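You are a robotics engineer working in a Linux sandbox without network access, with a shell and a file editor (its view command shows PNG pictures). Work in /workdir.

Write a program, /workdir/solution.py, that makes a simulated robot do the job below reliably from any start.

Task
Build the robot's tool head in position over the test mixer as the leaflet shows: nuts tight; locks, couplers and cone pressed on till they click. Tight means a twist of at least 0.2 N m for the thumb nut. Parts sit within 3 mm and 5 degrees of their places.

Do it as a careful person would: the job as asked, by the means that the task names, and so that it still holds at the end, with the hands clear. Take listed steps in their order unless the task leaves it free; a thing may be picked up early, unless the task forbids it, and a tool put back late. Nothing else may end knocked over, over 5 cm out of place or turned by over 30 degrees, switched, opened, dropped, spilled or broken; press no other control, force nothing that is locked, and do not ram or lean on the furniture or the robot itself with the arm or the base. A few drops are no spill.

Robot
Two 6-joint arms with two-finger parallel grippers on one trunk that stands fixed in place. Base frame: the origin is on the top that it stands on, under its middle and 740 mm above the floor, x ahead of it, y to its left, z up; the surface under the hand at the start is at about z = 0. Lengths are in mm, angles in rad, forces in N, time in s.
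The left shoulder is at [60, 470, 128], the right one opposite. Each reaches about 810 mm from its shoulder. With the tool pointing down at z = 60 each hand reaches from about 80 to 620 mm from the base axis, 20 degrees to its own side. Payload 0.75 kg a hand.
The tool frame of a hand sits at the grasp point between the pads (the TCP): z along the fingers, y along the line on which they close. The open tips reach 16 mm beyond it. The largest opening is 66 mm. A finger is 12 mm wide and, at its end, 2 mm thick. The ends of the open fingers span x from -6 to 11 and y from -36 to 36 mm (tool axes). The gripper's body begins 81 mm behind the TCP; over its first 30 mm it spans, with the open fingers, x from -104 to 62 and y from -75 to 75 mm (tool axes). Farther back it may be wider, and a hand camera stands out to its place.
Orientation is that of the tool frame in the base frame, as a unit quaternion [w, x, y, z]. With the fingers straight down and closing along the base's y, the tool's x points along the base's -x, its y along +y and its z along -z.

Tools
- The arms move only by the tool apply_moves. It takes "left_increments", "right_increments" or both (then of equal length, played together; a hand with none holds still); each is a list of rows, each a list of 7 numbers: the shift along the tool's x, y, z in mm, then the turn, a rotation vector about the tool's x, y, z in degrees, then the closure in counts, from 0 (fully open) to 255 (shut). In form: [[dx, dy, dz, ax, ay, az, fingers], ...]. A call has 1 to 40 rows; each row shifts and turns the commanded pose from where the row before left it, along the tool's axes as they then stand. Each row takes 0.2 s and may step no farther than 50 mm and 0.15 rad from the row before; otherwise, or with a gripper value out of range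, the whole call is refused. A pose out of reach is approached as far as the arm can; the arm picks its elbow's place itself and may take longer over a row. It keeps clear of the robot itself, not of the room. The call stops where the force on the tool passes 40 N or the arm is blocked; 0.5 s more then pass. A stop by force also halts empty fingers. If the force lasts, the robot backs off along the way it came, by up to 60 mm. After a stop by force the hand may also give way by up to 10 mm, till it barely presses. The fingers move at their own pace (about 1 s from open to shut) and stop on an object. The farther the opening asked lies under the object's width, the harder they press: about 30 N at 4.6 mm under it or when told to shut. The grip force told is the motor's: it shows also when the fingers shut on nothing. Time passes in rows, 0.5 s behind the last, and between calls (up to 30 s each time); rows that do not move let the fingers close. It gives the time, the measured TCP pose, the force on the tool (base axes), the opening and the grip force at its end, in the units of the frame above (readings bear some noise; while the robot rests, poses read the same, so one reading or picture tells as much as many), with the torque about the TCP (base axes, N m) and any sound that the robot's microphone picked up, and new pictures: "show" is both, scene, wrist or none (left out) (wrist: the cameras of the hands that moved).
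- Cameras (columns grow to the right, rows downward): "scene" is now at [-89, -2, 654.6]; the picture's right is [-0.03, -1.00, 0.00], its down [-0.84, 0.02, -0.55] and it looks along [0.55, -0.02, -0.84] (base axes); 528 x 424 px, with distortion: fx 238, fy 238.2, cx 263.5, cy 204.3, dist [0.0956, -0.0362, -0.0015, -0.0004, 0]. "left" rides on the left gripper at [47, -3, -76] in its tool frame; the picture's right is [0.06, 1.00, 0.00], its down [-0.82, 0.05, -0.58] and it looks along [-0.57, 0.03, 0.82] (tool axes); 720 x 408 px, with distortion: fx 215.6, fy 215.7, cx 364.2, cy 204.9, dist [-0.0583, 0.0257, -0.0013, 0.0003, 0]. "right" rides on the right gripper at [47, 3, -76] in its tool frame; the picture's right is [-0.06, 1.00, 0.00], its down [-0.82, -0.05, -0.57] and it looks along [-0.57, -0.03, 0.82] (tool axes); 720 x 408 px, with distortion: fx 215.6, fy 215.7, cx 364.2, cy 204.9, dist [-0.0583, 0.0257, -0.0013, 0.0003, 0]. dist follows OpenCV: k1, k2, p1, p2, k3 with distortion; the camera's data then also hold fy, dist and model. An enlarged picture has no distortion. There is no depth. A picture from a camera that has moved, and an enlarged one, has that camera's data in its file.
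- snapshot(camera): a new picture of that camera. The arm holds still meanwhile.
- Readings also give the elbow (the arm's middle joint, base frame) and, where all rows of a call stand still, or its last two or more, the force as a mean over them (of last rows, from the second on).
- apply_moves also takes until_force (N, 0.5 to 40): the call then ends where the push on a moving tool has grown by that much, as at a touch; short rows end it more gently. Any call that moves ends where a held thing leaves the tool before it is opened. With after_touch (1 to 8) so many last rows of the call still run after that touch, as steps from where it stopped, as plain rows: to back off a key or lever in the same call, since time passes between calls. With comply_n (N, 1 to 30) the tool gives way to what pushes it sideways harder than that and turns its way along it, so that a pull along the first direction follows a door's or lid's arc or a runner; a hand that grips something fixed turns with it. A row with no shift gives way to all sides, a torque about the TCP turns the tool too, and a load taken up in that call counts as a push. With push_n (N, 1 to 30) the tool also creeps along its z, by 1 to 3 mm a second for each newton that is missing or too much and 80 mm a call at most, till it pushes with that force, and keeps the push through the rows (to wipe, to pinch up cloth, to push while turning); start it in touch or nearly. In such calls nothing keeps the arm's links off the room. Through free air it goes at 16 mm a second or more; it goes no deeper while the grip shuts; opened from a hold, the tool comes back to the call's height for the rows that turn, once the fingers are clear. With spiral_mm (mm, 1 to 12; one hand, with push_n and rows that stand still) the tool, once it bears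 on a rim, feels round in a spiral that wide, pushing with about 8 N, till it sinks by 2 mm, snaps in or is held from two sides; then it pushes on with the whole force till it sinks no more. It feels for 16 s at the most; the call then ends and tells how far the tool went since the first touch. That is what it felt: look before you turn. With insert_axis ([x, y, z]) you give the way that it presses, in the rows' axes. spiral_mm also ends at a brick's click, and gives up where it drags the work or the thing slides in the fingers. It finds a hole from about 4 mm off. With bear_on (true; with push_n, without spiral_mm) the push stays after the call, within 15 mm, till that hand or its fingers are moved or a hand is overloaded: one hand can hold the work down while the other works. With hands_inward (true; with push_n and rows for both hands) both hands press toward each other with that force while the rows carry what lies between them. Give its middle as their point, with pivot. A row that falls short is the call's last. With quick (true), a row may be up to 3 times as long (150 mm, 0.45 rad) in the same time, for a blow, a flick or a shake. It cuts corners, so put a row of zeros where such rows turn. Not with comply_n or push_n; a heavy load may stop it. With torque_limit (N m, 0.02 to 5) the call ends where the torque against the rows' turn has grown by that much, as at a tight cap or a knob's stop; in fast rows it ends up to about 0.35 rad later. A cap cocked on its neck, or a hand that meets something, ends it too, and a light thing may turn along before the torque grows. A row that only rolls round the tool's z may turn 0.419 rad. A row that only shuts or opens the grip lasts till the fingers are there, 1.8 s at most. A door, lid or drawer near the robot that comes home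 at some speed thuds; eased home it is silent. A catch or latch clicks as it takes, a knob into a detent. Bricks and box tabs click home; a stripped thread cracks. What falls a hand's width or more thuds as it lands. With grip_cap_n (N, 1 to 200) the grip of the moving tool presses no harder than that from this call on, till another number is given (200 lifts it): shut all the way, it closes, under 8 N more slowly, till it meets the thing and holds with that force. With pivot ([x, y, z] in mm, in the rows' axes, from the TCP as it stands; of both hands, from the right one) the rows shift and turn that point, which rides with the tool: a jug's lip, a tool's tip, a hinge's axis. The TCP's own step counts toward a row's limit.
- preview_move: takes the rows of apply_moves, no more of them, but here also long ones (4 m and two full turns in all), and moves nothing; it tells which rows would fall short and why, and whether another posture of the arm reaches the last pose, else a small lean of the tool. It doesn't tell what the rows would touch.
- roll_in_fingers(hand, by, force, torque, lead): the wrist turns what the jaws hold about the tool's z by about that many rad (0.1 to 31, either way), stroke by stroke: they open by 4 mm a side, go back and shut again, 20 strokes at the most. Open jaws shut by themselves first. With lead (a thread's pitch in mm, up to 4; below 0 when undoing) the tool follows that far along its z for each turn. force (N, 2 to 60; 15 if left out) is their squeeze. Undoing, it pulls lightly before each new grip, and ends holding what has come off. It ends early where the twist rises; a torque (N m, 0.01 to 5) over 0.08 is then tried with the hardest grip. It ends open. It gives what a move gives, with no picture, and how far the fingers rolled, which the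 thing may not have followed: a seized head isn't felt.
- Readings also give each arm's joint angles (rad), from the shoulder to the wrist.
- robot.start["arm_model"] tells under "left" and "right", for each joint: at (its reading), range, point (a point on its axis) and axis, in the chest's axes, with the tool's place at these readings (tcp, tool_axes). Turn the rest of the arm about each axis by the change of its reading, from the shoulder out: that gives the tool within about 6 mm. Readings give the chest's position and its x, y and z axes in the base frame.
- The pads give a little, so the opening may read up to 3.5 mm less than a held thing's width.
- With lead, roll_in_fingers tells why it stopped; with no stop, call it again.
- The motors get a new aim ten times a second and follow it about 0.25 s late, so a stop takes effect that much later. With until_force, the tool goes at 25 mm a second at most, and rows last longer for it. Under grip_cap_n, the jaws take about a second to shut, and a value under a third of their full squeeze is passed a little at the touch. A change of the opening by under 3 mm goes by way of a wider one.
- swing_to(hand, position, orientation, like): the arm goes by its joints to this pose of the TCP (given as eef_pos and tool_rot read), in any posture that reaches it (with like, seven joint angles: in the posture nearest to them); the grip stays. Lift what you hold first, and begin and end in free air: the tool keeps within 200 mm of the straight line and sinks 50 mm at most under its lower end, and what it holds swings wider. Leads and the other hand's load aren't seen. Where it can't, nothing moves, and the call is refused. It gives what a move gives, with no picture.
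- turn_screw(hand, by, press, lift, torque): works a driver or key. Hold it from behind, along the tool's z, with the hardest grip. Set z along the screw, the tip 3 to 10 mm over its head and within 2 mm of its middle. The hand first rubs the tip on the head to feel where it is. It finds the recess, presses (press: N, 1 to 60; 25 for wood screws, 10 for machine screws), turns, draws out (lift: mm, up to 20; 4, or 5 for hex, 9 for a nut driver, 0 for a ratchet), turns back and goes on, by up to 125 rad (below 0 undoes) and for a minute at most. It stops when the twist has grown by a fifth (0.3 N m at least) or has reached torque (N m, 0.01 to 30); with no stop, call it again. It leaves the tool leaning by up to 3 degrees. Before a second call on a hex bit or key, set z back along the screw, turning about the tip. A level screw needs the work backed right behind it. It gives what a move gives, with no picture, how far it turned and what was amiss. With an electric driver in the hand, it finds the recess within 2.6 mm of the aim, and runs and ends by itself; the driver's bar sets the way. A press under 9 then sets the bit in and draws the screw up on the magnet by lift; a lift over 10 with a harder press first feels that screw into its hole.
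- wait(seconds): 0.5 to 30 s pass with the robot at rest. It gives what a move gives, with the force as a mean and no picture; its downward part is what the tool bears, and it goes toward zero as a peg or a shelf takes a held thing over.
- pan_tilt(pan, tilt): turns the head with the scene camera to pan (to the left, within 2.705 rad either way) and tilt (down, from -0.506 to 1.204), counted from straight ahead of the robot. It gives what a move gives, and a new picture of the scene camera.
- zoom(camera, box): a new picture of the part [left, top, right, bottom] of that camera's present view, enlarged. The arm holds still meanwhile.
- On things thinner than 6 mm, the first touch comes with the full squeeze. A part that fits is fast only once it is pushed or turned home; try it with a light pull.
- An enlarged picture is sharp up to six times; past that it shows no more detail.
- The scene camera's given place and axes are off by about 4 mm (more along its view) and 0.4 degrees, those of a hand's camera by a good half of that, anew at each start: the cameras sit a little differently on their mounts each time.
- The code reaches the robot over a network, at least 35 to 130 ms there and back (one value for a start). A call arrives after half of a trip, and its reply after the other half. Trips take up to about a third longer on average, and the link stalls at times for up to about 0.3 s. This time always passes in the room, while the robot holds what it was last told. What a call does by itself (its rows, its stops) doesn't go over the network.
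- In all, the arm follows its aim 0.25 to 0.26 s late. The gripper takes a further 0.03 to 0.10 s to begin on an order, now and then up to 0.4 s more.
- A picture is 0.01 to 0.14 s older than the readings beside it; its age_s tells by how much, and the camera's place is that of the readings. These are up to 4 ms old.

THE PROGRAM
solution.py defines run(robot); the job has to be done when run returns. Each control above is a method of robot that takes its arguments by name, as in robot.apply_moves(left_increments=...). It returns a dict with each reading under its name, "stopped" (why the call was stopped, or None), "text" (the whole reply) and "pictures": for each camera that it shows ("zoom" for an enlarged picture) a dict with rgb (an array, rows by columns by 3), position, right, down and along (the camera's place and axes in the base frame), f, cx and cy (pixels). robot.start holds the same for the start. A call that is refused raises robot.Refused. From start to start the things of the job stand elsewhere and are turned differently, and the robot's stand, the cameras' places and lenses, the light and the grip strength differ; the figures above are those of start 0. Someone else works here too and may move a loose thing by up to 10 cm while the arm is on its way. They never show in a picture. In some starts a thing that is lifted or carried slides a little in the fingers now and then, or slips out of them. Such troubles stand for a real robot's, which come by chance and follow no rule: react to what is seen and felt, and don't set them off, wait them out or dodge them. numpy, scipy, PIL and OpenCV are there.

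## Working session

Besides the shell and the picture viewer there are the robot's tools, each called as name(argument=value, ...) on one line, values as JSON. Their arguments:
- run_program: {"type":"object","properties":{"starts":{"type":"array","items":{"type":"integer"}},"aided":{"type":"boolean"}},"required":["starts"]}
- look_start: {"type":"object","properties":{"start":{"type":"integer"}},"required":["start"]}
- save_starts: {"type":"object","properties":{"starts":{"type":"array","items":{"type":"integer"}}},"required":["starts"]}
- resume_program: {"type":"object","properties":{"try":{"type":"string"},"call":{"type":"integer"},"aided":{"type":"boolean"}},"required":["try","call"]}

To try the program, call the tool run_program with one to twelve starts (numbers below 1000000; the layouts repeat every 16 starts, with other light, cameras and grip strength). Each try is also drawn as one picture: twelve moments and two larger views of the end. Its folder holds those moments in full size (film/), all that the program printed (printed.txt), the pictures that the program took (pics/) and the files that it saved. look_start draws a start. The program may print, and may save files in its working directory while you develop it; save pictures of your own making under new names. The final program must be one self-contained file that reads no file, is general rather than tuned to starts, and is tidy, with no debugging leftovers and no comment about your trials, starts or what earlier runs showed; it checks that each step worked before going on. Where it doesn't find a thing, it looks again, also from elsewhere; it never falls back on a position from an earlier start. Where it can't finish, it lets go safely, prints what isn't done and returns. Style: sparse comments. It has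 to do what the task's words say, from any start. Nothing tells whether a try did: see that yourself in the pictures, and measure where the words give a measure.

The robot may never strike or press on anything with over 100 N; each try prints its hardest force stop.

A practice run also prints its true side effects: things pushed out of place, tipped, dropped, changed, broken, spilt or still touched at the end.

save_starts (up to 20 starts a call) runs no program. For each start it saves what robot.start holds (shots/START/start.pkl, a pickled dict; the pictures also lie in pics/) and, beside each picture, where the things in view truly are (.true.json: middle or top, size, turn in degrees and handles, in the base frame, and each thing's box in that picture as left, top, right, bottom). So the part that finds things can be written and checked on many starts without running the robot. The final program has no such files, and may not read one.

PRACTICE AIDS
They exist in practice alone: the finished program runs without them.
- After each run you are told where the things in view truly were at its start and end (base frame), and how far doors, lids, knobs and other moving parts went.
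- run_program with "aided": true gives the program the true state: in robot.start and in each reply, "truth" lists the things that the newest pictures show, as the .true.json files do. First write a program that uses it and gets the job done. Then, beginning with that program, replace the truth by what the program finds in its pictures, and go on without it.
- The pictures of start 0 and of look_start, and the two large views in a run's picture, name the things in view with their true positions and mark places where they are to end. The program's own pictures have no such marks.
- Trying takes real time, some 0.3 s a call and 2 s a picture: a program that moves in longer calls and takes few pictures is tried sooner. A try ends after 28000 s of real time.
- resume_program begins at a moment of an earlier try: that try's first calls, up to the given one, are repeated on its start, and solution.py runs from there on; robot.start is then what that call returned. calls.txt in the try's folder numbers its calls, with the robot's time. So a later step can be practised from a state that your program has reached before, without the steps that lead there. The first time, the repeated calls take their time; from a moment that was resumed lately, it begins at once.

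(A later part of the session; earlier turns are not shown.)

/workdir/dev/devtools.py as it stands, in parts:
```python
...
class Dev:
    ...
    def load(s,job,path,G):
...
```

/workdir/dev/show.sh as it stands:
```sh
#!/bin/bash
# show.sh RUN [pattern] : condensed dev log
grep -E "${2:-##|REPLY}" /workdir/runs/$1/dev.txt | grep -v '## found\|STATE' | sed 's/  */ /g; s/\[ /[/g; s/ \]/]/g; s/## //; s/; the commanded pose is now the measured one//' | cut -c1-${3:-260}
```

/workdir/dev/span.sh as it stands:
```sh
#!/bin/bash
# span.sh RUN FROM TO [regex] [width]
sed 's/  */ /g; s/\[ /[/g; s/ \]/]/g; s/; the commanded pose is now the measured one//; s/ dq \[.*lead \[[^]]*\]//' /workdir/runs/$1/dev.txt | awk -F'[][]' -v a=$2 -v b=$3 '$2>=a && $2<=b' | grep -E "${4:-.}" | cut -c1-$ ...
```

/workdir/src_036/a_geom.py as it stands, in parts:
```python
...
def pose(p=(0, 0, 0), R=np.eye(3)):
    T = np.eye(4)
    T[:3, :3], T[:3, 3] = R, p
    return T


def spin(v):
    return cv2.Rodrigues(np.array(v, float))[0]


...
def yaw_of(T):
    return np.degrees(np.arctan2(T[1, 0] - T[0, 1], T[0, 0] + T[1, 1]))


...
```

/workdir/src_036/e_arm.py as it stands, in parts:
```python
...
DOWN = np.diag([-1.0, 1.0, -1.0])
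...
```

run_program(starts=[25,26,27,28,30], aided=true)

```text
start 25: the program ran to its end; ended at 1464 s after 718 calls; force stops 0; side effects: none; picture: runs/038_start25/film.png
truly, at the start (base frame, mm): setting vial middle [178.0, 65.0, 31.0], turned -65.0 degrees; carrier plate middle [350.0, 220.0, 43.0], turned -75.0 degrees; gripper finger middle [265.0, -235.0, 35.0], turned -90.0 degrees; gripper finger middle [265.0, -290.0, 35.0], turned -90.0 degrees; gripper body middle [160.0, 241.0, 17.0], turned -61.0 degrees; finger sensor middle [325.0, -235.0, 23.0], turned -90.0 degrees; spacer sleeve middle [182.0, 334.0, 10.0], turned -92.0 degrees; finger sensor middle [325.0, -290.0, 23.0], turned -90.0 degrees; spacer sleeve middle [284.0, 366.0, 10.0], turned -116.0 degrees; flange bar middle [487.0, 228.0, 10.0], turned -106.0 degrees; air coupler middle [265.0, -355.0, 26.0], turned -90.0 degrees; thumb nut middle [241.0, -440.0, 7.0], turned -101.0 degrees; dock lock middle [364.0, -247.0, 9.0], turned -78.0 degrees; air coupler middle [325.0, -355.0, 26.0], turned -90.0 degrees; thumb nut middle [372.0, -476.0, 7.0], turned -102.0 degrees; dock lock middle [445.0, -284.0, 9.0], turned -114.0 degrees
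truly, at the end (base frame, mm): setting vial middle [290.0, -50.0, 47.0], turned -79.0 degrees; carrier plate middle [290.0, -51.0, 137.0], turned -90.0 degrees; gripper finger middle [289.0, -74.0, 87.0], turned -90.0 degrees; gripper body middle [290.0, -51.0, 121.0], turned -89.0 degrees; finger sensor middle [311.0, -31.0, 141.0], turned -42.0 degrees; spacer sleeve middle [182.0, 334.0, 10.0], turned -92.0 degrees; finger sensor middle [312.0, -71.0, 141.0], turned 10.0 degrees; spacer sleeve middle [284.0, 366.0, 10.0], turned -116.0 degrees; flange bar middle [487.0, 228.0, 10.0], turned -106.0 degrees; air coupler middle [268.0, -32.0, 144.0], turned 108.0 degrees; thumb nut middle [241.0, -440.0, 7.0], turned -101.0 degrees; dock lock middle [290.0, -132.0, 113.0], turned 12.0 degrees; air coupler middle [268.0, -72.0, 144.0], turned -9.0 degrees; thumb nut middle [372.0, -476.0, 7.0], turned -102.0 degrees; dock lock middle [290.0, 32.0, 113.0], turned -55.0 degrees; changer cone middle [421.0, -387.0, 16.0], turned -88.0 degrees

start 26: the program ran to its end; ended at 2096 s after 936 calls; force stops 2, the hardest at 40 N; side effects: none; picture: runs/038_start26/film.png
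truly, at the start (base frame, mm): setting vial middle [198.0, 48.0, 31.0], turned -77.0 degrees; carrier plate middle [348.0, 183.0, 43.0], turned -89.0 degrees; gripper finger middle [265.0, -285.0, 35.0], turned -90.0 degrees; gripper finger middle [265.0, -340.0, 35.0], turned -90.0 degrees; gripper body middle [258.0, 195.0, 17.0], turned -73.0 degrees; finger sensor middle [325.0, -285.0, 23.0], turned -90.0 degrees; spacer sleeve middle [192.0, 339.0, 10.0], turned -116.0 degrees; finger sensor middle [325.0, -340.0, 23.0], turned -90.0 degrees; spacer sleeve middle [442.0, 232.0, 10.0], turned -79.0 degrees; flange bar middle [465.0, 129.0, 10.0], turned -104.0 degrees; air coupler middle [265.0, -405.0, 26.0], turned -90.0 degrees; thumb nut middle [194.0, -490.0, 7.0], turned -54.0 degrees; dock lock middle [336.0, -219.0, 9.0], turned -64.0 degrees; air coupler middle [325.0, -405.0, 26.0], turned -90.0 degrees; thumb nut middle [353.0, -486.0, 7.0], turned -109.0 degrees; dock lock middle [457.0, -257.0, 9.0], turned -70.0 degrees
truly, at the end (base frame, mm): setting vial middle [291.0, -99.0, 47.0], turned -92.0 degrees; carrier plate middle [291.0, -99.0, 137.0], turned -90.0 degrees; gripper body middle [291.0, -99.0, 121.0], turned -90.0 degrees; finger sensor middle [312.0, -79.0, 141.0], turned -121.0 degrees; spacer sleeve middle [192.0, 339.0, 10.0], turned -116.0 degrees; finger sensor middle [313.0, -119.0, 141.0], turned 10.0 degrees; spacer sleeve middle [442.0, 232.0, 10.0], turned -79.0 degrees; flange bar middle [465.0, 129.0, 10.0], turned -104.0 degrees; air coupler middle [269.0, -119.0, 144.0], turned 58.0 degrees; thumb nut middle [194.0, -490.0, 7.0], turned -54.0 degrees; dock lock middle [290.0, -18.0, 113.0], turned -82.0 degrees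; air coupler middle [270.0, -79.0, 144.0], turned -103.0 degrees; thumb nut middle [353.0, -486.0, 7.0], turned -109.0 degrees; dock lock middle [290.0, -182.0, 113.0], turned -70.0 degrees; changer cone middle [428.0, -409.0, 16.0], turned -60.0 degrees; tool head leaflet middle [596.0, -432.0, 133.0], turned -90.0 degrees

start 27: the program ran to its end; ended at 1587 s after 729 calls; force stops 0; side effects: none; picture: runs/038_start27/film.png
truly, at the start (base frame, mm): setting vial middle [118.0, -67.0, 31.0], turned -128.0 degrees; carrier plate middle [344.0, 115.0, 43.0], turned -91.0 degrees; gripper finger middle [265.0, -285.0, 35.0], turned -90.0 degrees; gripper finger middle [265.0, -340.0, 35.0], turned -90.0 degrees; gripper body middle [164.0, 194.0, 17.0], turned -117.0 degrees; finger sensor middle [325.0, -285.0, 23.0], turned -90.0 degrees; spacer sleeve middle [282.0, 351.0, 10.0], turned -103.0 degrees; finger sensor middle [325.0, -340.0, 23.0], turned -90.0 degrees; spacer sleeve middle [447.0, 213.0, 10.0], turned -107.0 degrees; flange bar middle [464.0, 111.0, 10.0], turned -75.0 degrees; air coupler middle [265.0, -405.0, 26.0], turned -90.0 degrees; thumb nut middle [192.0, -425.0, 7.0], turned -79.0 degrees; dock lock middle [405.0, -276.0, 9.0], turned -60.0 degrees; air coupler middle [325.0, -405.0, 26.0], turned -90.0 degrees; thumb nut middle [284.0, -483.0, 7.0], turned -55.0 degrees; dock lock middle [364.0, -356.0, 9.0], turned -62.0 degrees
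truly, at the end (base frame, mm): setting vial middle [291.0, -99.0, 47.0], turned -144.0 degrees; carrier plate middle [290.0, -100.0, 137.0], turned 90.0 degrees; gripper finger middle [289.0, -78.0, 87.0], turned 90.0 degrees; gripper finger middle [289.0, -124.0, 87.0], turned 91.0 degrees; gripper body middle [290.0, -100.0, 121.0], turned -90.0 degrees; finger sensor middle [312.0, -80.0, 141.0], turned 5.0 degrees; spacer sleeve middle [282.0, 351.0, 10.0], turned -103.0 degrees; finger sensor middle [312.0, -119.0, 141.0], turned -168.0 degrees; spacer sleeve middle [447.0, 213.0, 10.0], turned -107.0 degrees; flange bar middle [464.0, 111.0, 10.0], turned -75.0 degrees; air coupler middle [269.0, -120.0, 144.0], turned -42.0 degrees; thumb nut middle [158.0, -1.0, 7.0], turned 41.0 degrees; dock lock middle [290.0, -182.0, 113.0], turned 0.0 degrees; air coupler middle [269.0, -80.0, 144.0], turned -59.0 degrees; thumb nut middle [284.0, -483.0, 7.0], turned -55.0 degrees; dock lock middle [290.0, -18.0, 113.0], turned 14.0 degrees

start 28: the program ran to its end; ended at 1620 s after 793 calls; force stops 0; side effects: none; picture: runs/038_start28/film.png
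truly, at the start (base frame, mm): setting vial middle [365.0, -41.0, 31.0], turned -110.0 degrees; carrier plate middle [333.0, 120.0, 43.0], turned -97.0 degrees; gripper finger middle [265.0, -285.0, 35.0], turned -90.0 degrees; gripper finger middle [265.0, -340.0, 35.0], turned -90.0 degrees; gripper body middle [187.0, 177.0, 17.0], turned -52.0 degrees; finger sensor middle [325.0, -285.0, 23.0], turned -90.0 degrees; spacer sleeve middle [139.0, 284.0, 10.0], turned -74.0 degrees; finger sensor middle [325.0, -340.0, 23.0], turned -90.0 degrees; spacer sleeve middle [382.0, 251.0, 10.0], turned -125.0 degrees; flange bar middle [448.0, 74.0, 10.0], turned -62.0 degrees; air coupler middle [265.0, -405.0, 26.0], turned -90.0 degrees; thumb nut middle [195.0, -456.0, 7.0], turned -73.0 degrees; dock lock middle [482.0, -184.0, 9.0], turned -96.0 degrees; air coupler middle [325.0, -405.0, 26.0], turned -90.0 degrees; thumb nut middle [345.0, -530.0, 7.0], turned -57.0 degrees; dock lock middle [410.0, -275.0, 9.0], turned -68.0 degrees
truly, at the end (base frame, mm): setting vial middle [291.0, -99.0, 47.0], turned -65.0 degrees; carrier plate middle [291.0, -100.0, 137.0], turned -90.0 degrees; gripper body middle [291.0, -99.0, 121.0], turned -90.0 degrees; finger sensor middle [313.0, -79.0, 141.0], turned 178.0 degrees; spacer sleeve middle [139.0, 284.0, 10.0], turned -74.0 degrees; finger sensor middle [313.0, -119.0, 141.0], turned -91.0 degrees; spacer sleeve middle [382.0, 251.0, 10.0], turned -125.0 degrees; flange bar middle [448.0, 74.0, 10.0], turned -62.0 degrees; air coupler middle [270.0, -79.0, 144.0], turned 90.0 degrees; thumb nut middle [195.0, -456.0, 7.0], turned -73.0 degrees; dock lock middle [290.0, -18.0, 113.0], turned 120.0 degrees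; air coupler middle [270.0, -119.0, 144.0], turned -20.0 degrees; thumb nut middle [345.0, -530.0, 7.0], turned -57.0 degrees; dock lock middle [290.0, -182.0, 113.0], turned -23.0 degrees; changer cone middle [398.0, -455.0, 16.0], turned -99.0 degrees; tool head leaflet middle [568.0, -477.0, 133.0], turned -84.0 degrees

start 30: the program ran to its end; ended at 1460 s after 679 calls; force stops 0; side effects: none; picture: runs/038_start30/film.png
truly, at the start (base frame, mm): setting vial middle [189.0, 118.0, 31.0], turned -88.0 degrees; carrier plate middle [371.0, 266.0, 43.0], turned -89.0 degrees; gripper finger middle [265.0, -185.0, 35.0], turned -90.0 degrees; gripper finger middle [265.0, -240.0, 35.0], turned -90.0 degrees; gripper body middle [117.0, 153.0, 17.0], turned -95.0 degrees; finger sensor middle [325.0, -185.0, 23.0], turned -90.0 degrees; spacer sleeve middle [212.0, 348.0, 10.0], turned -100.0 degrees; finger sensor middle [325.0, -240.0, 23.0], turned -90.0 degrees; spacer sleeve middle [375.0, 406.0, 10.0], turned -75.0 degrees; flange bar middle [450.0, 173.0, 10.0], turned -114.0 degrees; air coupler middle [265.0, -305.0, 26.0], turned -90.0 degrees; thumb nut middle [219.0, -284.0, 7.0], turned -106.0 degrees; dock lock middle [458.0, -79.0, 9.0], turned -122.0 degrees; air coupler middle [325.0, -305.0, 26.0], turned -90.0 degrees; thumb nut middle [337.0, -375.0, 7.0], turned -94.0 degrees; dock lock middle [467.0, -225.0, 9.0], turned -65.0 degrees
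truly, at the end (base frame, mm): setting vial middle [290.0, -1.0, 47.0], turned -73.0 degrees; carrier plate middle [290.0, 0.0, 137.0], turned -90.0 degrees; gripper finger middle [290.0, -23.0, 87.0], turned -90.0 degrees; gripper finger middle [290.0, 23.0, 87.0], turned -90.0 degrees; gripper body middle [290.0, 1.0, 121.0], turned -90.0 degrees; finger sensor middle [312.0, 22.0, 141.0], turned -162.0 degrees; spacer sleeve middle [212.0, 348.0, 10.0], turned -100.0 degrees; finger sensor middle [312.0, -19.0, 141.0], turned -60.0 degrees; spacer sleeve middle [375.0, 406.0, 10.0], turned -75.0 degrees; flange bar middle [450.0, 173.0, 10.0], turned -114.0 degrees; air coupler middle [269.0, 21.0, 144.0], turned 142.0 degrees; thumb nut middle [219.0, -284.0, 7.0], turned -106.0 degrees; dock lock middle [290.0, 82.0, 113.0], turned -78.0 degrees; air coupler middle [269.0, -19.0, 144.0], turned -112.0 degrees; thumb nut middle [337.0, -375.0, 7.0], turned -94.0 degrees; dock lock middle [290.0, -82.0, 113.0], turned -125.0 degrees
```

```bash
cd /workdir; for s in 25 26 27 28 30; do echo "== $s"; dev/show.sh 038_start$s 'DROPPED|examined|TROUBLE|GAVE|make room|## turn|REPLY stop' 125 | grep -v "test slip" | uniq -f1 | sed 's/gripper //; s/finger sensor/sensor/; s/air coupler/coupler/; s/\.00//g' | head -48; done
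```

```text
== 25
[131] DROPPED finger [278.2 -198.1 98.]
[145] examined finger [300.2 -208.5 14.] 0 [278.4 -198.3 6.] [-0. -0. 1.]
[159] DROPPED finger [284.7 -177. 120.2]
[173] examined finger [305.5 -189.2 14.] 0 [284.4 -178.6 0.] [0. -0. 1.]
[319] DROPPED sensor [353.8 -207.6 99.4]
[335] examined sensor [405.1 -103. 7.] 90 [423.2 -88.2 7.] [-0.8 -0.6 -0.]
[350] DROPPED sensor [329.9 -232. 72.]
[364] examined sensor [421.9 -213.6 7.] 90 [435.2 -230.6 7.] [-0.7 0.8 -0.]
[365] turn sensor right 6.60 14 [126.3 -150. 7.] 90 leans 0 0
[388] examined sensor [110.6 -150.2 7.] 90 [126.6 -151.1 7.] [-1. -0. -0.]
[389] turn sensor right 5.73 14 [173.4 -188.4 7.] 90 leans 0 0
[414] examined sensor [186. -199.6 7.] 90 [174.7 -188.5 7.] [0.7 -0.7 -0.]
[415] turn sensor right 1.67 14 [435. -325. 0.] 0 leans 40 50
[439] examined sensor [435.2 -324.6 16.4] 0 [433. -325.7 0.] [0. 0. 1.]
[465] turn sensor right 2.02 14 [135. -150. 0.] 0 leans 45 45
[489] examined sensor [135.9 -150.3 16.4] 0 [136.6 -153.2 0.] [0. 0. 1.]
[527] DROPPED coupler [271.2 -164. 136.7]
[541] examined coupler [341. -298.6 7.] 100.06 [338.5 -270.2 29.4] [-0.5 -0.9 -0.2]
[554] DROPPED coupler [295.7 -177.6 136.4]
[568] examined coupler [361.9 -187.1 7.] 90 [377.2 -173.3 7.5] [-0.8 -0.6 -0.]
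[569] turn coupler right 5.62 14 [123.3 -150. 7.5] 90 leans 0 10.06
[592] examined coupler [110.9 -150.3 7.5] 90 [125.7 -153.4 7.5] [-1. 0. -0.]
[593] turn coupler right 10.58 14 [198.3 -250. 7.5] 90 leans 35 35
[616] examined coupler [185.2 -249.8 7.5] 90 [200.4 -249.6 7.5] [-1. 0. 0.]
[617] turn coupler right 1.65 14 [135. -150. 0.] 0 leans 45 45
[643] examined coupler [135.1 -148.8 13.3] 0 [135.4 -150.3 0.] [0. 0. 1.]
[671] turn coupler right 1.53 14 [135. -150. 0.] 0 leans 45 45
[693] examined coupler [134.9 -150.2 13.3] 0 [135.1 -151.4 0.] [0. 0. 1.]
== 26
[81] REPLY stopped in row 21 (left hand): the force on the tool passed its limit at 40 N (the readings are from after the sto
[81] TROUBLE the left arm was held up: stopped in row 21 (left hand): the force on the tool passed its limit at 40 N (the rea
[109] REPLY stopped in row 12 (left hand): the held thing left the tool
[109] TROUBLE the carrier plate slipped from the fingers
[124] examined carrier plate [151.2 59.8 15.] 0 [153.6 59.1 10.] [0. -0. 1.]
[142] REPLY stopped in row 3 (right hand): the held thing left the tool
[142] TROUBLE the carrier plate slipped from the fingers
[156] examined carrier plate [151.7 59.5 15.] 0 [153.9 59.1 0.] [-0. -0. 1.]
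[200] DROPPED finger [276.5 -225.2 132.6]
[214] examined finger [278.2 -225.2 14.] 70.55 [276.6 -253.7 5.1] [-0. 0.9 0.3]
[245] turn by push finger right 5.47 [294.4 -226.8 4.] [201.4 -226.6 4.] 10
[250] REPLY stopped in row 7 (right hand): the force on the tool passed its limit at 40 N (the readings are from after the st
[250] TROUBLE the right arm was held up: stopped in row 7 (right hand): the force on the tool passed its limit at 40 N (the r
[258] turn by push finger right 5.95 [295.3 -227.7 5.3] [202.3 -227.5 5.3] 25
[280] examined finger [191.2 -218.7 14.] 86 [184.1 -227.6 3.8] [0.7 0.7 0.1]
[281] turn by push finger right 4.22 [216.4 -219.9 4.4] [179. -182.3 4.4] 15
[302] examined finger [173.8 -170.9 14.] 86 [151.6 -190.7 3.8] [0.8 0.6 0.1]
[303] turn finger right 7.35 28 [89.9 -129.9 3.8] 86 leans 0 0
[326] examined finger [109.1 -149.8 5.8] 86 [89.4 -130.3 3.8] [0.7 -0.7 0.1]
[327] turn finger right 2.18 28 [110. -150. 0.] 0 leans 45 41
[350] examined finger [108.7 -150.8 28.5] 0 [109. -152.4 0.] [-0. -0. 1.]
[481] TROUBLE the body slipped from the fingers
[496] examined body [155.1 -38.4 15.] 0 [150.1 -37.9 0.] [0. -0. 1.]
[543] DROPPED sensor [328.1 -340.2 70.9]
[557] examined sensor [313.3 -354.2 7.] 90 [322.2 -340.2 27.] [-1. 0. -0.]
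[573] DROPPED sensor [351. -233. 95.2]
[587] examined sensor [352. -251.5 7.] 90 [370. -250.4 7.] [-1. 0.1 -0.]
[588] turn sensor right 6.81 14 [385. -416.4 7.] 90 leans 20 20
[614] examined sensor [385.1 -399.4 7.] 90 [385.7 -416.2 7.] [-0. 1. 0.]
[615] turn by push sensor right 9.20 [326.8 -243.7 4.4] [388.8 -243.9 4.4] 15
[636] examined sensor [407.3 -247.6 7.] 90 [425.5 -245.3 7.] [-1. 0. -0.]
[637] turn sensor right 2.03 14 [135. -150. 0.] 0 leans 45 45
[662] examined sensor [135.3 -150.7 16.4] 0 [134.9 -152.1 0.] [0. 0. 1.]
[688] turn sensor right 7.13 14 [385. -416.4 7.] 90 leans 0 0
[711] examined sensor [385.1 -399.2 7.] 90 [385.3 -414.9 7.] [-0. 1. 0.]
[712] turn sensor right 2.03 14 [135. -150. 0.] 0 leans 45 45
[737] examined sensor [134.5 -151.2 16.4] 0 [134.5 -152.7 0.] [-0. 0. 1.]
[772] DROPPED coupler [239.4 -249.8 125.4]
[786] examined coupler [202.5 -259.7 7.] 90 [222.6 -252.8 7.5] [-1. -0.2 -0.]
[799] DROPPED coupler [242.4 -209.1 154.]
[813] examined coupler [264.5 -238.2 7.] 90 [271.1 -213.9 7.5] [-0.4 -0.9 -0.]
[814] turn coupler right 1.79 14 [185. -125. 0.] 0 leans 35 55
[839] examined coupler [184.7 -125.2 13.3] 0 [185.3 -125.5 0.] [0. 0. 1.]
[863] turn coupler right 11.26 14 [148.3 -125. 7.5] 90 leans 20 20
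[885] examined coupler [133.9 -125.7 7.5] 90 [149. -126.7 7.5] [-1. -0. -0.]
[886] turn coupler right 1.50 14 [135. -150. 0.] 0 leans 45 45
[911] examined coupler [135.5 -149.9 13.3] 0 [135.8 -151.3 -0.] [0. 0. 1.]
== 27
[132] DROPPED finger [279.6 -234.4 119.]
[146] examined finger [304.6 -252. 14.] 0 [279.3 -233.8 0.] [-0. 0. 1.]
[327] DROPPED sensor [359.1 -241.5 107.]
[363] examined sensor [364.1 -241.8 7.] 180 [355.7 -234. 32.7] [0. 0. -1.]
[377] DROPPED sensor [346.1 -237.2 95.7]
[391] examined sensor [283.6 -227.6 7.] 90 [303.8 -228.2 17.] [-1. 0.1 -0.]
[392] turn sensor right 8.23 14 [410. -391.4 7.] 90 leans 45 45
[395] TROUBLE the sensor is not where it was
[410] examined sensor [396.9 -228.9 7.] 90 [407.2 -216.6 7.] [-0.9 -0.5 -0.]
[411] turn by push sensor right 6.21 [314.6 -225.9 5.8] [202.6 -226.3 5.8] 30
[432] examined sensor [210.6 -209.6 7.] 90 [227.7 -223. 7.] [-0.7 0.7 0.]
[433] turn sensor right 6.17 14 [123.4 -163.4 7.] 90 leans 20 20
[456] examined sensor [134.9 -173. 7.] 90 [123.4 -162.7 7.] [0.7 -0.7 0.]
[457] turn sensor right 2.16 14 [410. -400. 0.] 0 leans 45 45
[485] examined sensor [409.6 -400.8 16.4] 0 [408.4 -401.4 0.] [0. 0. 1.]
[510] turn sensor right 3.28 14 [435. -400. 0.] 0 leans 35 55
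[534] examined sensor [435.2 -400. 16.4] 0 [435. -400.1 0.] [0. 0. 1.]
[570] DROPPED coupler [271.3 -407.5 72.]
[585] examined coupler [228.7 -411.5 7.] 90 [207.2 -392.5 7.5] [0.8 -0.6 0.]
[611] make room thumb nut [160. 0. 0.]
[628] turn by push coupler right 3.30 [218.2 -379.6 3.9] [218.6 -484.9 3.9] 10
[652] examined coupler [164.5 -330.5 7.] 90 [174.8 -307. 7.5] [-0.5 -0.9 0.]
[653] turn coupler right 6.15 14 [119.4 -140.6 7.5] 90 leans 0 0
[677] examined coupler [110.9 -150.5 7.5] 90 [121.2 -140. 7.5] [-0.7 -0.7 -0.]
[678] turn coupler right 2.54 14 [435. -400. 0.] 0 leans 35 55
[703] examined coupler [434.7 -400.7 13.3] 0 [435.1 -399.7 0.] [-0. -0. 1.]
== 28
[79] REPLY stopped in row 5 (left hand): the held thing left the tool
[79] TROUBLE the carrier plate slipped from the fingers
[94] examined carrier plate [321. 117.9 15.] 0 [323.9 120.7 -0.] [-0. -0. 1.]
[157] DROPPED finger [269.7 -248.8 99.8]
[171] examined finger [290.6 -260.5 14.] 0 [270.4 -247.4 0.] [-0. -0. 1.]
[186] DROPPED finger [262.9 -281.4 75.]
[200] examined finger [262.3 -340.2 14.] 86 [259.8 -304. 23.8] [-0.1 -1. 0.1]
[229] turn finger right 7.72 28 [385. -400. 0.] 0 leans 35 51
[258] examined finger [385.5 -400.3 28.5] 0 [386.4 -399.8 0.] [-0. 0. 1.]
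[306] DROPPED dock lock [475.5 -184.7 52.5]
[320] examined dock lock [479.4 -186. 9.] 0 [481.8 -188.3 0.] [0. 0. 1.]
[452] DROPPED sensor [340.1 -231.2 98.7]
[466] examined sensor [354.5 -244. 7.] 90 [334.7 -226.3 7.] [0.7 -0.7 -0.]
[490] turn by push sensor right 2.53 [320.6 -237.6 4.9] [371.5 -237.7 4.9] 20
[511] examined sensor [383.7 -239.3 7.] 90 [374.7 -215.5 7.] [0.4 -0.9 -0.]
[512] turn sensor right 5.43 14 [151.3 -150. 7.] 90 leans 0 0
[537] examined sensor [135.5 -149.9 7.] 90 [151.9 -149.8 7.] [-1. -0. -0.]
[538] turn sensor right 1.54 14 [135. -150. 0.] 0 leans 45 45
[563] examined sensor [134.7 -149.9 16.4] 0 [134.9 -151.4 0.] [0. 0. 1.]
[601] DROPPED coupler [316.9 -404.9 72.9]
[615] examined coupler [383. -384.6 7.] 90 [404.4 -384. 7.5] [-1. -0.1 -0.]
[628] DROPPED coupler [256.2 -403.8 69.4]
[642] examined coupler [339.6 -590. 7.] 90 [317.7 -603. 7.5] [0.9 0.4 -0.]
[643] turn coupler right 7.52 14 [135. -163.3 7.5] 90 leans 20 20
[670] examined coupler [135.1 -149.7 7.5] 90 [137. -162.7 7.5] [-0. 1. 0.]
[671] turn coupler right 6.10 14 [385. -338.4 7.5] 90 leans 0 0
[694] examined coupler [384.2 -325.9 7.5] 90 [384.8 -339.6 7.5] [0. 1. 0.]
[695] turn coupler right 1.53 14 [185. -125. 0.] 0 leans 40 50
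[720] examined coupler [185.9 -125.7 13.3] 0 [186.7 -127.5 0.] [0. 0. 1.]
[743] turn coupler right 2.06 14 [135. -150. 0.] 0 leans 50 40
[768] examined coupler [135.4 -149.4 13.3] 0 [136.5 -148.9 0.] [0. 0. 1.]
== 30
[105] DROPPED finger [260.7 -180.4 73.4]
[119] examined finger [281.4 -188.2 14.] 10.04 [260.6 -183.8 7.4] [0. 0.2 1.]
[143] TROUBLE the finger has slid too far in the fingers
[161] TROUBLE the finger is not where it was
[175] examined finger [129.6 -163.6 14.] 86 [133.3 -135.4 3.8] [0. -1. 0.1]
[202] turn finger right 5.31 28 [139.9 -154.9 3.8] 86 leans 0 0
[205] TROUBLE the finger is not where it was
[219] examined finger [58.6 -156.1 14.] 86 [64.2 -127.6 3.8] [-0.1 -1. 0.1]
[220] turn finger right 5.26 28 [139.9 -154.9 3.8] 86 leans 0 0
[243] examined finger [159.5 -175.2 5.8] 86 [137.7 -154.6 3.8] [0.7 -0.7 0.1]
[244] turn finger right 1.96 28 [110. -150. 0.] 0 leans 45 41
[267] examined finger [109.1 -151.1 28.5] 0 [108.6 -152.8 -0.] [-0. 0. 1.]
[399] DROPPED sensor [336.4 -125.2 97.3]
[413] examined sensor [348.6 -129.3 7.] 0 [335.9 -126.1 0.] [-0. 0. 1.]
[470] DROPPED coupler [264.3 -123.1 130.9]
[484] examined coupler [246.5 -128.3 7.] 90 [265.1 -135.9 7.5] [-0.9 0.4 -0.]
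[498] DROPPED coupler [290.5 -141.6 126.1]
[512] examined coupler [334. -143.9 7.] 90 [308.4 -141.3 7.5] [1. -0.1 0.]
[513] turn by push coupler right 4.85 [276.4 -131.1 4.3] [207.7 -130.8 4.3] 15
[536] examined coupler [202.2 -109.3 7.] 90 [200.6 -132.3 7.5] [0.1 1. 0.]
[537] turn by push coupler right 6.64 [298.2 -137.1 4.9] [386.8 -137.4 4.9] 20
[558] examined coupler [393.3 -165.4 7.] 90 [394.2 -140.7 7.5] [-0.1 -1. -0.]
[559] turn coupler right 7.57 14 [148.3 -150. 7.5] 90 leans 20 20
[583] examined coupler [135.8 -149.3 7.5] 90 [149.1 -149.5 7.5] [-1. 0. -0.]
[584] turn coupler right 2.79 14 [160. -200. 0.] 0 leans 45 45
[607] examined coupler [159.6 -200.2 13.3] 0 [159.5 -200.9 -0.] [0. 0. 1.]
[630] turn coupler right 1.54 14 [135. -150. 0.] 0 leans 45 45
[654] examined coupler [135.4 -150. 13.3] 0 [135.4 -150.9 0.] [0. 0. 1.]
```

```bash
cd /workdir && dev/span.sh 038_start26 70 142 . 190 | grep -v "cand\|found\|plan" | head -70
```

```text
[70] went l [351.8 188.7 76.] miss [-0.5 1.4 -0.] [0.3 0.2 -0.1] F [-7. 7.9 0.3] w 65.80
[72] fit#24 carrier plate 0.95 223 x [-2.1 -3.6 1.1 -0.2 -0.2 -0.1] sd [0.1 0.1 0.3 0.1 0.1 0.1]
[73] went l [350. 185.5 33.] miss [-0.6 -1.1 -0.3] [-0.1 0.1 0.3] F [1.7 -0.4 5.4] w 62.70
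[74] fit#25 carrier plate 0.95 236 x [0.3 -0.3 0.6 0. 0. 0.] sd [0. 0.1 0.1 0.1 0.1 0.1]
[75] went l [350.2 185.1 33.] miss [0. -0.1 -0.6] [0. -0.1 -0.] F [1.1 -0.7 4.9] w 62.70
[76] went l [350.2 185.1 18.] miss [-0.6 -0.7 -1.1] [-0. -0.1 0.] F [1.3 -1.8 5.7] w 62.70
[77] ## gripped carrier plate 51.80
[77] off [-0.4 -0. -1.9 0. -0. 0.]
[78] went l [349.6 184.8 22.1] miss [1.3 -1.1 0.8] [-0. -0.1 -0.] F [0.5 -0.8 -11.5] w 51.80
[79] went l [350.9 183.6 68.] miss [1.2 -1.4 0.5] [-0. 0. -0.] F [1.6 -0.4 -11.2] w 51.80
[81] REPLY stopped in row 21 (left hand): the force on the tool passed its limit at 40 N (the readings are from after the stop)
[81] ## TROUBLE the left arm was held up: stopped in row 21 (left hand): the force on the tool passed its limit at 40 N (the readings are from after the stop)
[83] went l [135. 147.4 32.1] miss [-0. -0.3 -1.] [-0.2 -0. 0.] F [0.9 -13.3 -5.7] w 51.80
[84] slid 0.72 [8.2 -0.3 8.6 0.5 -0.2 -0.1] snug 0.33
[84] fit#26 held carrier plate 0.72 263 x [8.2 -0.3 8.6 0.5 -0.2 -0.1] sd [0.1 0. 0.1 0.1 0.2 0.1]
[84] ## SLID 0.72 [8.2 -0.3 8.6 0.5 -0.2 -0.1]
[85] went l [135.1 139.1 32.7] miss [-0.2 2.8 -1.5] [0.1 -0.1 0.1] F [-1.2 4.5 0.9] w 51.80
[86] went l [135.1 139.1 22.7] miss [0.4 0.2 0.9] [0.3 -0. 0.2] F [-2.3 10.4 3.5] w 51.80
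[89] went l [135.3 139.7 43.5] miss [-1.2 0.9 -0.] [0.1 0.1 0.1] F [0.5 0.4 -8.] w 62.90
[90] went l [134.1 140.5 123.5] miss [-1. 2.3 0.2] [-0. -0.1 -0.3] F [-0.8 -0.9 -8.1] w 62.90
[91] went l [270. 560. 290.] miss [-0.9 0.6 2.3] [-0.3 0.3 -0.4] F [-7.4 -4.6 -6.7] w 62.90
[96] ## carry carrier plate left 5.09 [135.4 150.3 0.] [160. 25. 0.] lean 0.00
[97] went l [135.4 147.3 76.] miss [-0.5 3.9 -0.1] [0.3 0.1 -0.] F [-0.9 10.2 0.4] w 62.90
[98] fit#27 carrier plate 0.96 223 x [-1. -0.9 -0.5 0.2 0.1 -0.1] sd [0.1 0.1 0.2 0.1 0.1 0.1]
[99] went l [134.4 146.5 33.] miss [0.4 -3.2 -0.2] [0. -0.2 -0.3] F [1.4 -0.9 5.7] w 62.90
[100] fit#28 carrier plate 0.95 283 x [-0.1 -0.4 -0.1 0. -0.1 0.1] sd [0. 0.1 0.1 0.1 0.1 0.]
[101] went l [134.3 146.4 33.] miss [0.2 -2.1 -1.] [0.1 -0.1 -0.2] F [0.7 -3.8 3.2] w 62.90
[102] went l [134.3 146.4 33.] miss [0.1 -0.4 -2.2] [0.3 -0.1 0.1] F [1.7 -5. 2.8] w 62.90
[103] went l [134.3 146.4 33.] miss [1.3 -1. -1.] [0.1 0.1 -0.] F [0. -4. 2.4] w 62.90
[104] went l [134.3 146.4 18.] miss [1. 1.2 2.8] [-0.3 -0. 0.] F [1. -1.6 5.6] w 62.90
[105] went l [134.3 146.4 18.] miss [0.8 0.8 0.6] [-0.3 -0.1 0.1] F [1.6 -0.1 5.4] w 62.90
[106] ## gripped carrier plate 51.70
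[106] off [-0.9 -0. 0.4 0. 0.3 0.]
[107] went l [135.1 147.3 24.4] miss [-0.2 -0.9 -0.3] [0.1 -0.1 -0.] F [1.4 0.3 -12.1] w 51.70
[108] went l [134.9 146.4 69.1] miss [-0.5 -0.3 1.6] [-0.1 0.1 -0.] F [0. -1. -12.5] w 51.70
[109] REPLY stopped in row 12 (left hand): the held thing left the tool
[109] ## TROUBLE the carrier plate slipped from the fingers
[110] went l [156.5 46. 130.] miss [-1. 3.1 6.3] [-1. -0.1 0.3] F [1. 0.4 -6.4] w 0.10
[112] went l [270. 560. 290.] miss [0.1 -0.4 0.] [-0.2 -0.2 -0.2] F [-6.4 -4.1 -7.3] w 0.10
[118] went l [169.5 83.6 190.] miss [0.3 -0.9 3.] [0. -0.4 0.1] F [-2. 11. -3.2] w 0.10
[121] went l [144.7 89. 190.] miss [-0.7 0.3 -0.9] [-0.2 0.1 -0.2] F [3.3 -14.9 3.4] w 66.00
[123] went l [124.6 73.6 220.4] miss [0.9 1.2 1.2] [-0.1 -0. -0.3] F [-0.9 12.4 -6.5] w 66.00
[124] lie carrier plate 0 0.00 6.04
[124] leaning 0 0.20 6.03
[124] lie carrier plate 0 10.00 6.09
[124] leaning 0 0.20 6.02
[124] lie carrier plate 90 0.00 0.00
[124] leaning 87 2.57 0.00
[124] lie carrier plate 90 10.00 0.00
[124] leaning 90 10.00 0.00
[124] lie carrier plate 107 0.00 0.00
[124] leaning 110 -3.74 0.00
[124] lie carrier plate 107 10.00 0.00
[124] leaning 107 10.00 0.00
[124] ## examined carrier plate [151.2 59.8 15.] 0.00 [153.6 59.1 10.] [0. -0. 1.]
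[125] ## truth [152.0, 58.0, 43.0] 0
[125] ## carry carrier plate right 1.38 [153.6 59.1 10.] [291.9 -99.7 94.] lean 0.00
[126] went l [270. 560. 290.] miss [-1.3 -0. 0.3] [-0.1 -0.2 -0.2] F [-5.8 -4.8 -6.3] w 66.00
[128] went r [155.2 61.6 86.] miss [-0.3 -0.9 -2.9] [0. 0.1 -0.2] F [-2.1 -16.7 -1.1] w 46.20
[130] fit#29 carrier plate 0.60 225 x [0.9 -0.9 -0.8 -0.1 0. 0.3] sd [0.1 0.1 0.4 0.1 0.1 0.1]
[131] went r [156.1 60.9 43.] miss [-1.1 -0.7 -2.3] [-0.2 0.1 0.] F [-0.7 4.9 5.1] w 63.30
[132] fit#30 carrier plate 0.46 289 x [-0.6 0.4 -0.3 0.1 0.1 -0.3] sd [0.1 0.1 0.3 0.1 0.1 0.1]
[133] went r [155.6 61.2 43.] miss [-0.8 -3. -5.4] [-0.5 0. -0.2] F [1.6 3.9 2.7] w 63.30
[134] went r [155.6 61.2 43.] miss [0.5 -4.3 -3.5] [-0.2 -0.1 -0.2] F [1. 8.6 3.7] w 63.30
[135] went r [155.6 61.2 43.] miss [0.1 -3.5 -2.4] [-0.8 0. 0.1] F [-0.8 -11.4 1.8] w 63.30
[136] went r [155.6 61.2 43.] miss [-1.7 -0.6 -4.3] [-0.4 0.1 0.1] F [-0.7 -12. 1.2] w 63.30
[137] went r [155.6 61.2 43.] miss [-0.8 1.3 0.2] [0.2 -0.2 0.1] F [0.1 0.7 4.2] w 63.30
[138] went r [155.6 61.2 28.] miss [-0.7 2.2 0.7] [0.3 -0.3 0.1] F [1.1 5.6 5.2] w 63.30
[139] went r [155.6 61.2 28.] miss [0.8 1.1 -2.2] [0. -0.2 0.] F [-0.4 0.4 4.1] w 63.30
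[140] went r [155.6 61.2 28.] miss [1.2 -0.5 -2.1] [-0.4 -0.1 0.] F [-1.2 -7.6 3.] w 63.30
```

```bash
cd /workdir/dev && cat > t21.py <<'E'
from replay import *
L=rec.load('/workdir/runs/038_start26')
for k in range(78,84):
    name,kw,r=L[k]; side='left' if 'left_increments' in kw else 'right'
    print('  ',k,name,r['clock'],side,len(kw.get(side+'_increments',[])),r['left_eef_pos'],r['left_tool_rot'],r['left_joint angles'],r['left_wrist_force'],r['right_eef_pos'],r['text'].split('\n')[-1][:90])
r=L[80][2]; w,x,y,z=r['left_tool_rot']; T=pose(r['left_eef_pos'],Rotation.from_quat([x,y,z,w]).as_matrix())
for i,row in enumerate(L[81][1]['left_increments']):
    T=T@pose(row[:3],spin(np.radians(row[3:6]))); print(i+1,T[:3,3],round(yaw_of(T@DOWN)),end=' | ')
E
python3 t21.py; dev/span.sh 038_start26 0 70 'found|carry' 2>/dev/null; ./span.sh 038_start26 0 70 'found|carry' | cut -c1-100 | tail -22
```

```text
   78 apply_moves 165.0 left 3 [347.1, 178.1, 21.8] [0.016, -0.674, 0.738, -0.011] [0.81, 0.344, 0.0, 1.826, -0.038, 0.949, 2.311] [0.5, -0.8, -11.5] [267.5, -568.2, 291.5] head pan, tilt: [-0.002, 0.998]
   79 apply_moves 166.6 left 5 [348.7, 176.5, 67.1] [0.017, -0.675, 0.737, -0.011] [0.81, 0.276, 0.0, 1.758, -0.037, 1.086, 2.309] [1.6, -0.4, -11.2] [267.5, -568.2, 291.5] head pan, tilt: [-0.002, 0.998]
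   80 apply_moves 175.6 left 40 [187.9, 159.4, 63.2] [0.017, 0.226, 0.974, -0.002] [1.194, 0.063, 0.0, 2.075, -0.03, 0.983, 0.754] [-3.8, 10.6, -3.5] [267.6, -568.3, 291.4] head pan, tilt: [-0.002, 0.998]
   81 apply_moves 180.3 left 29 [162.1, 59.3, 28.6] [-0.008, 0.592, 0.806, 0.022] [1.339, 0.405, 0.0, 1.696, -0.028, 1.082, 0.082] [1.6, -11.0, -6.0] [267.7, -568.4, 291.4] stopped in row 21 (left hand): the force on the tool passed its limit at 40 N (the reading
   82 swing_to 181.3 right 0 [162.7, 61.5, 27.2] [-0.011, 0.59, 0.807, 0.024] [1.335, 0.405, 0.0, 1.703, -0.026, 1.08, 0.086] [-1.2, 5.3, -4.3] [267.7, -568.4, 291.5] stops so far: 1, the hardest at 40 N
   83 apply_moves 183.9 left 10 [129.6, 142.8, 28.9] [0.016, 0.744, 0.668, 0.005] [1.375, 0.129, 0.0, 2.126, -0.033, 0.866, -0.283] [0.9, -13.3, -5.7] [267.7, -568.4, 291.6] stops so far: 1, the hardest at 40 N
[7] ## found dock [291.9 -99.7 0.] -0.14
[7] ## found tray [296.9 -362. 0.] -0.08
[7] ## found gripper finger [267.9 -287.6 6.] -0.54
[7] ## found gripper finger [267.8 -343.4 6.] -0.43
[7] ## found finger sensor [328.6 -287.5 6.] 0.00
[7] ## found finger sensor [328.5 -343.2 6.] 0.00
[7] ## found air coupler [328.7 -409.2 12.] -0.00
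[7] ## found air coupler [267.7 -409. 12.] -0.00
[7] ## found carrier plate [351.8 185.7 0.] 0.92
[7] ## found gripper body [260.2 198.3 0.] 16.68
[7] ## found flange bar [472.1 132.8 0.] -15.74
[7] ## found setting vial [200.1 49.2 0.] 0.00
[7] ## found changer cone [431.6 -412.4 0.] 0.00
[7] ## found dock lock [462.4 -259.6 0.] 0.00
[7] ## found thumb nut [195.3 -494.1 0.] -0.00
[7] ## found thumb nut [356.9 -491. -0.] 0.00
[7] ## found spacer sleeve [194.3 344. 0.] -0.00
[7] ## found spacer sleeve [447.6 235.9 -0.] -0.00
[41] ## found dock lock [337.3 -218.7 0.] -0.00
[41] ## carry setting vial right 0.45 [200.1 49.2 0.] [291.9 -99.7 16.] lean 10.00
[68] ## carry carrier plate left 5.33 [351.8 185.7 0.] [160. 0. 0.] lean 0.00Traceback (most recent call last):
  File "/workdir/dev/t21.py", line 8, in <module>
    T=T@pose(row[:3],spin(np.radians(row[3:6]))); print(i+1,T[:3,3],round(yaw_of(T@DOWN)),end=' | ')
                                                                                 ~^~~~~
ValueError: matmul: Input operand 1 has a mismatch in its core dimension 0, with gufunc signature (n?,k),(k,m?)->(n?,m?) (size 3 is different from 4)
```

```bash
cd /workdir; wc -l src/*; cat dev/build.py; ls runs | tail -20
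```

```text
   183 src/a_geom.py
   214 src/b_vision.py
   117 src/c_parts.py
   193 src/d_survey.py
   363 src/e_arm.py
   224 src/f_plan.py
   198 src/g_table.py
   202 src/h_hands.py
   209 src/i_mount.py
   192 src/j_job.py
  2095 total
"""python3 dev/build.py [final]: joins src/*.py into solution.py"""
import glob,sys,re
final='final' in sys.argv
out=[]
for f in sorted(glob.glob('/workdir/src/[a-z]_*.py')):
    for l in open(f).read().rstrip('\n').split('\n'):
        if re.match(r'from [a-z]_\w+ import \*',l): continue
        if l.endswith('#dev') and final: continue
        if l.startswith('from devtools'): out.append("import sys; sys.path.insert(0,'/workdir/dev')")
        out.append(l)
s=re.sub(r'\n{4,}','\n\n\n','\n'.join(out))+'\n'
for a in sys.argv[1:]:
    if '=' in a: s+=a+'\n'
    elif a.endswith('.py'): s+='\n'+open(a).read()
open('/workdir/solution.py','w').write(s); compile(s,'solution.py','exec'); print(len(s.split('\n')),'lines')
035_start6
035_start9
036_start1
036_start10
036_start12
036_start3
036_start4
036_start5
036_start7
037_start18
037_start19
037_start20
037_start21
037_start23
037_start24
038_start25
038_start26
038_start27
038_start28
038_start30
```

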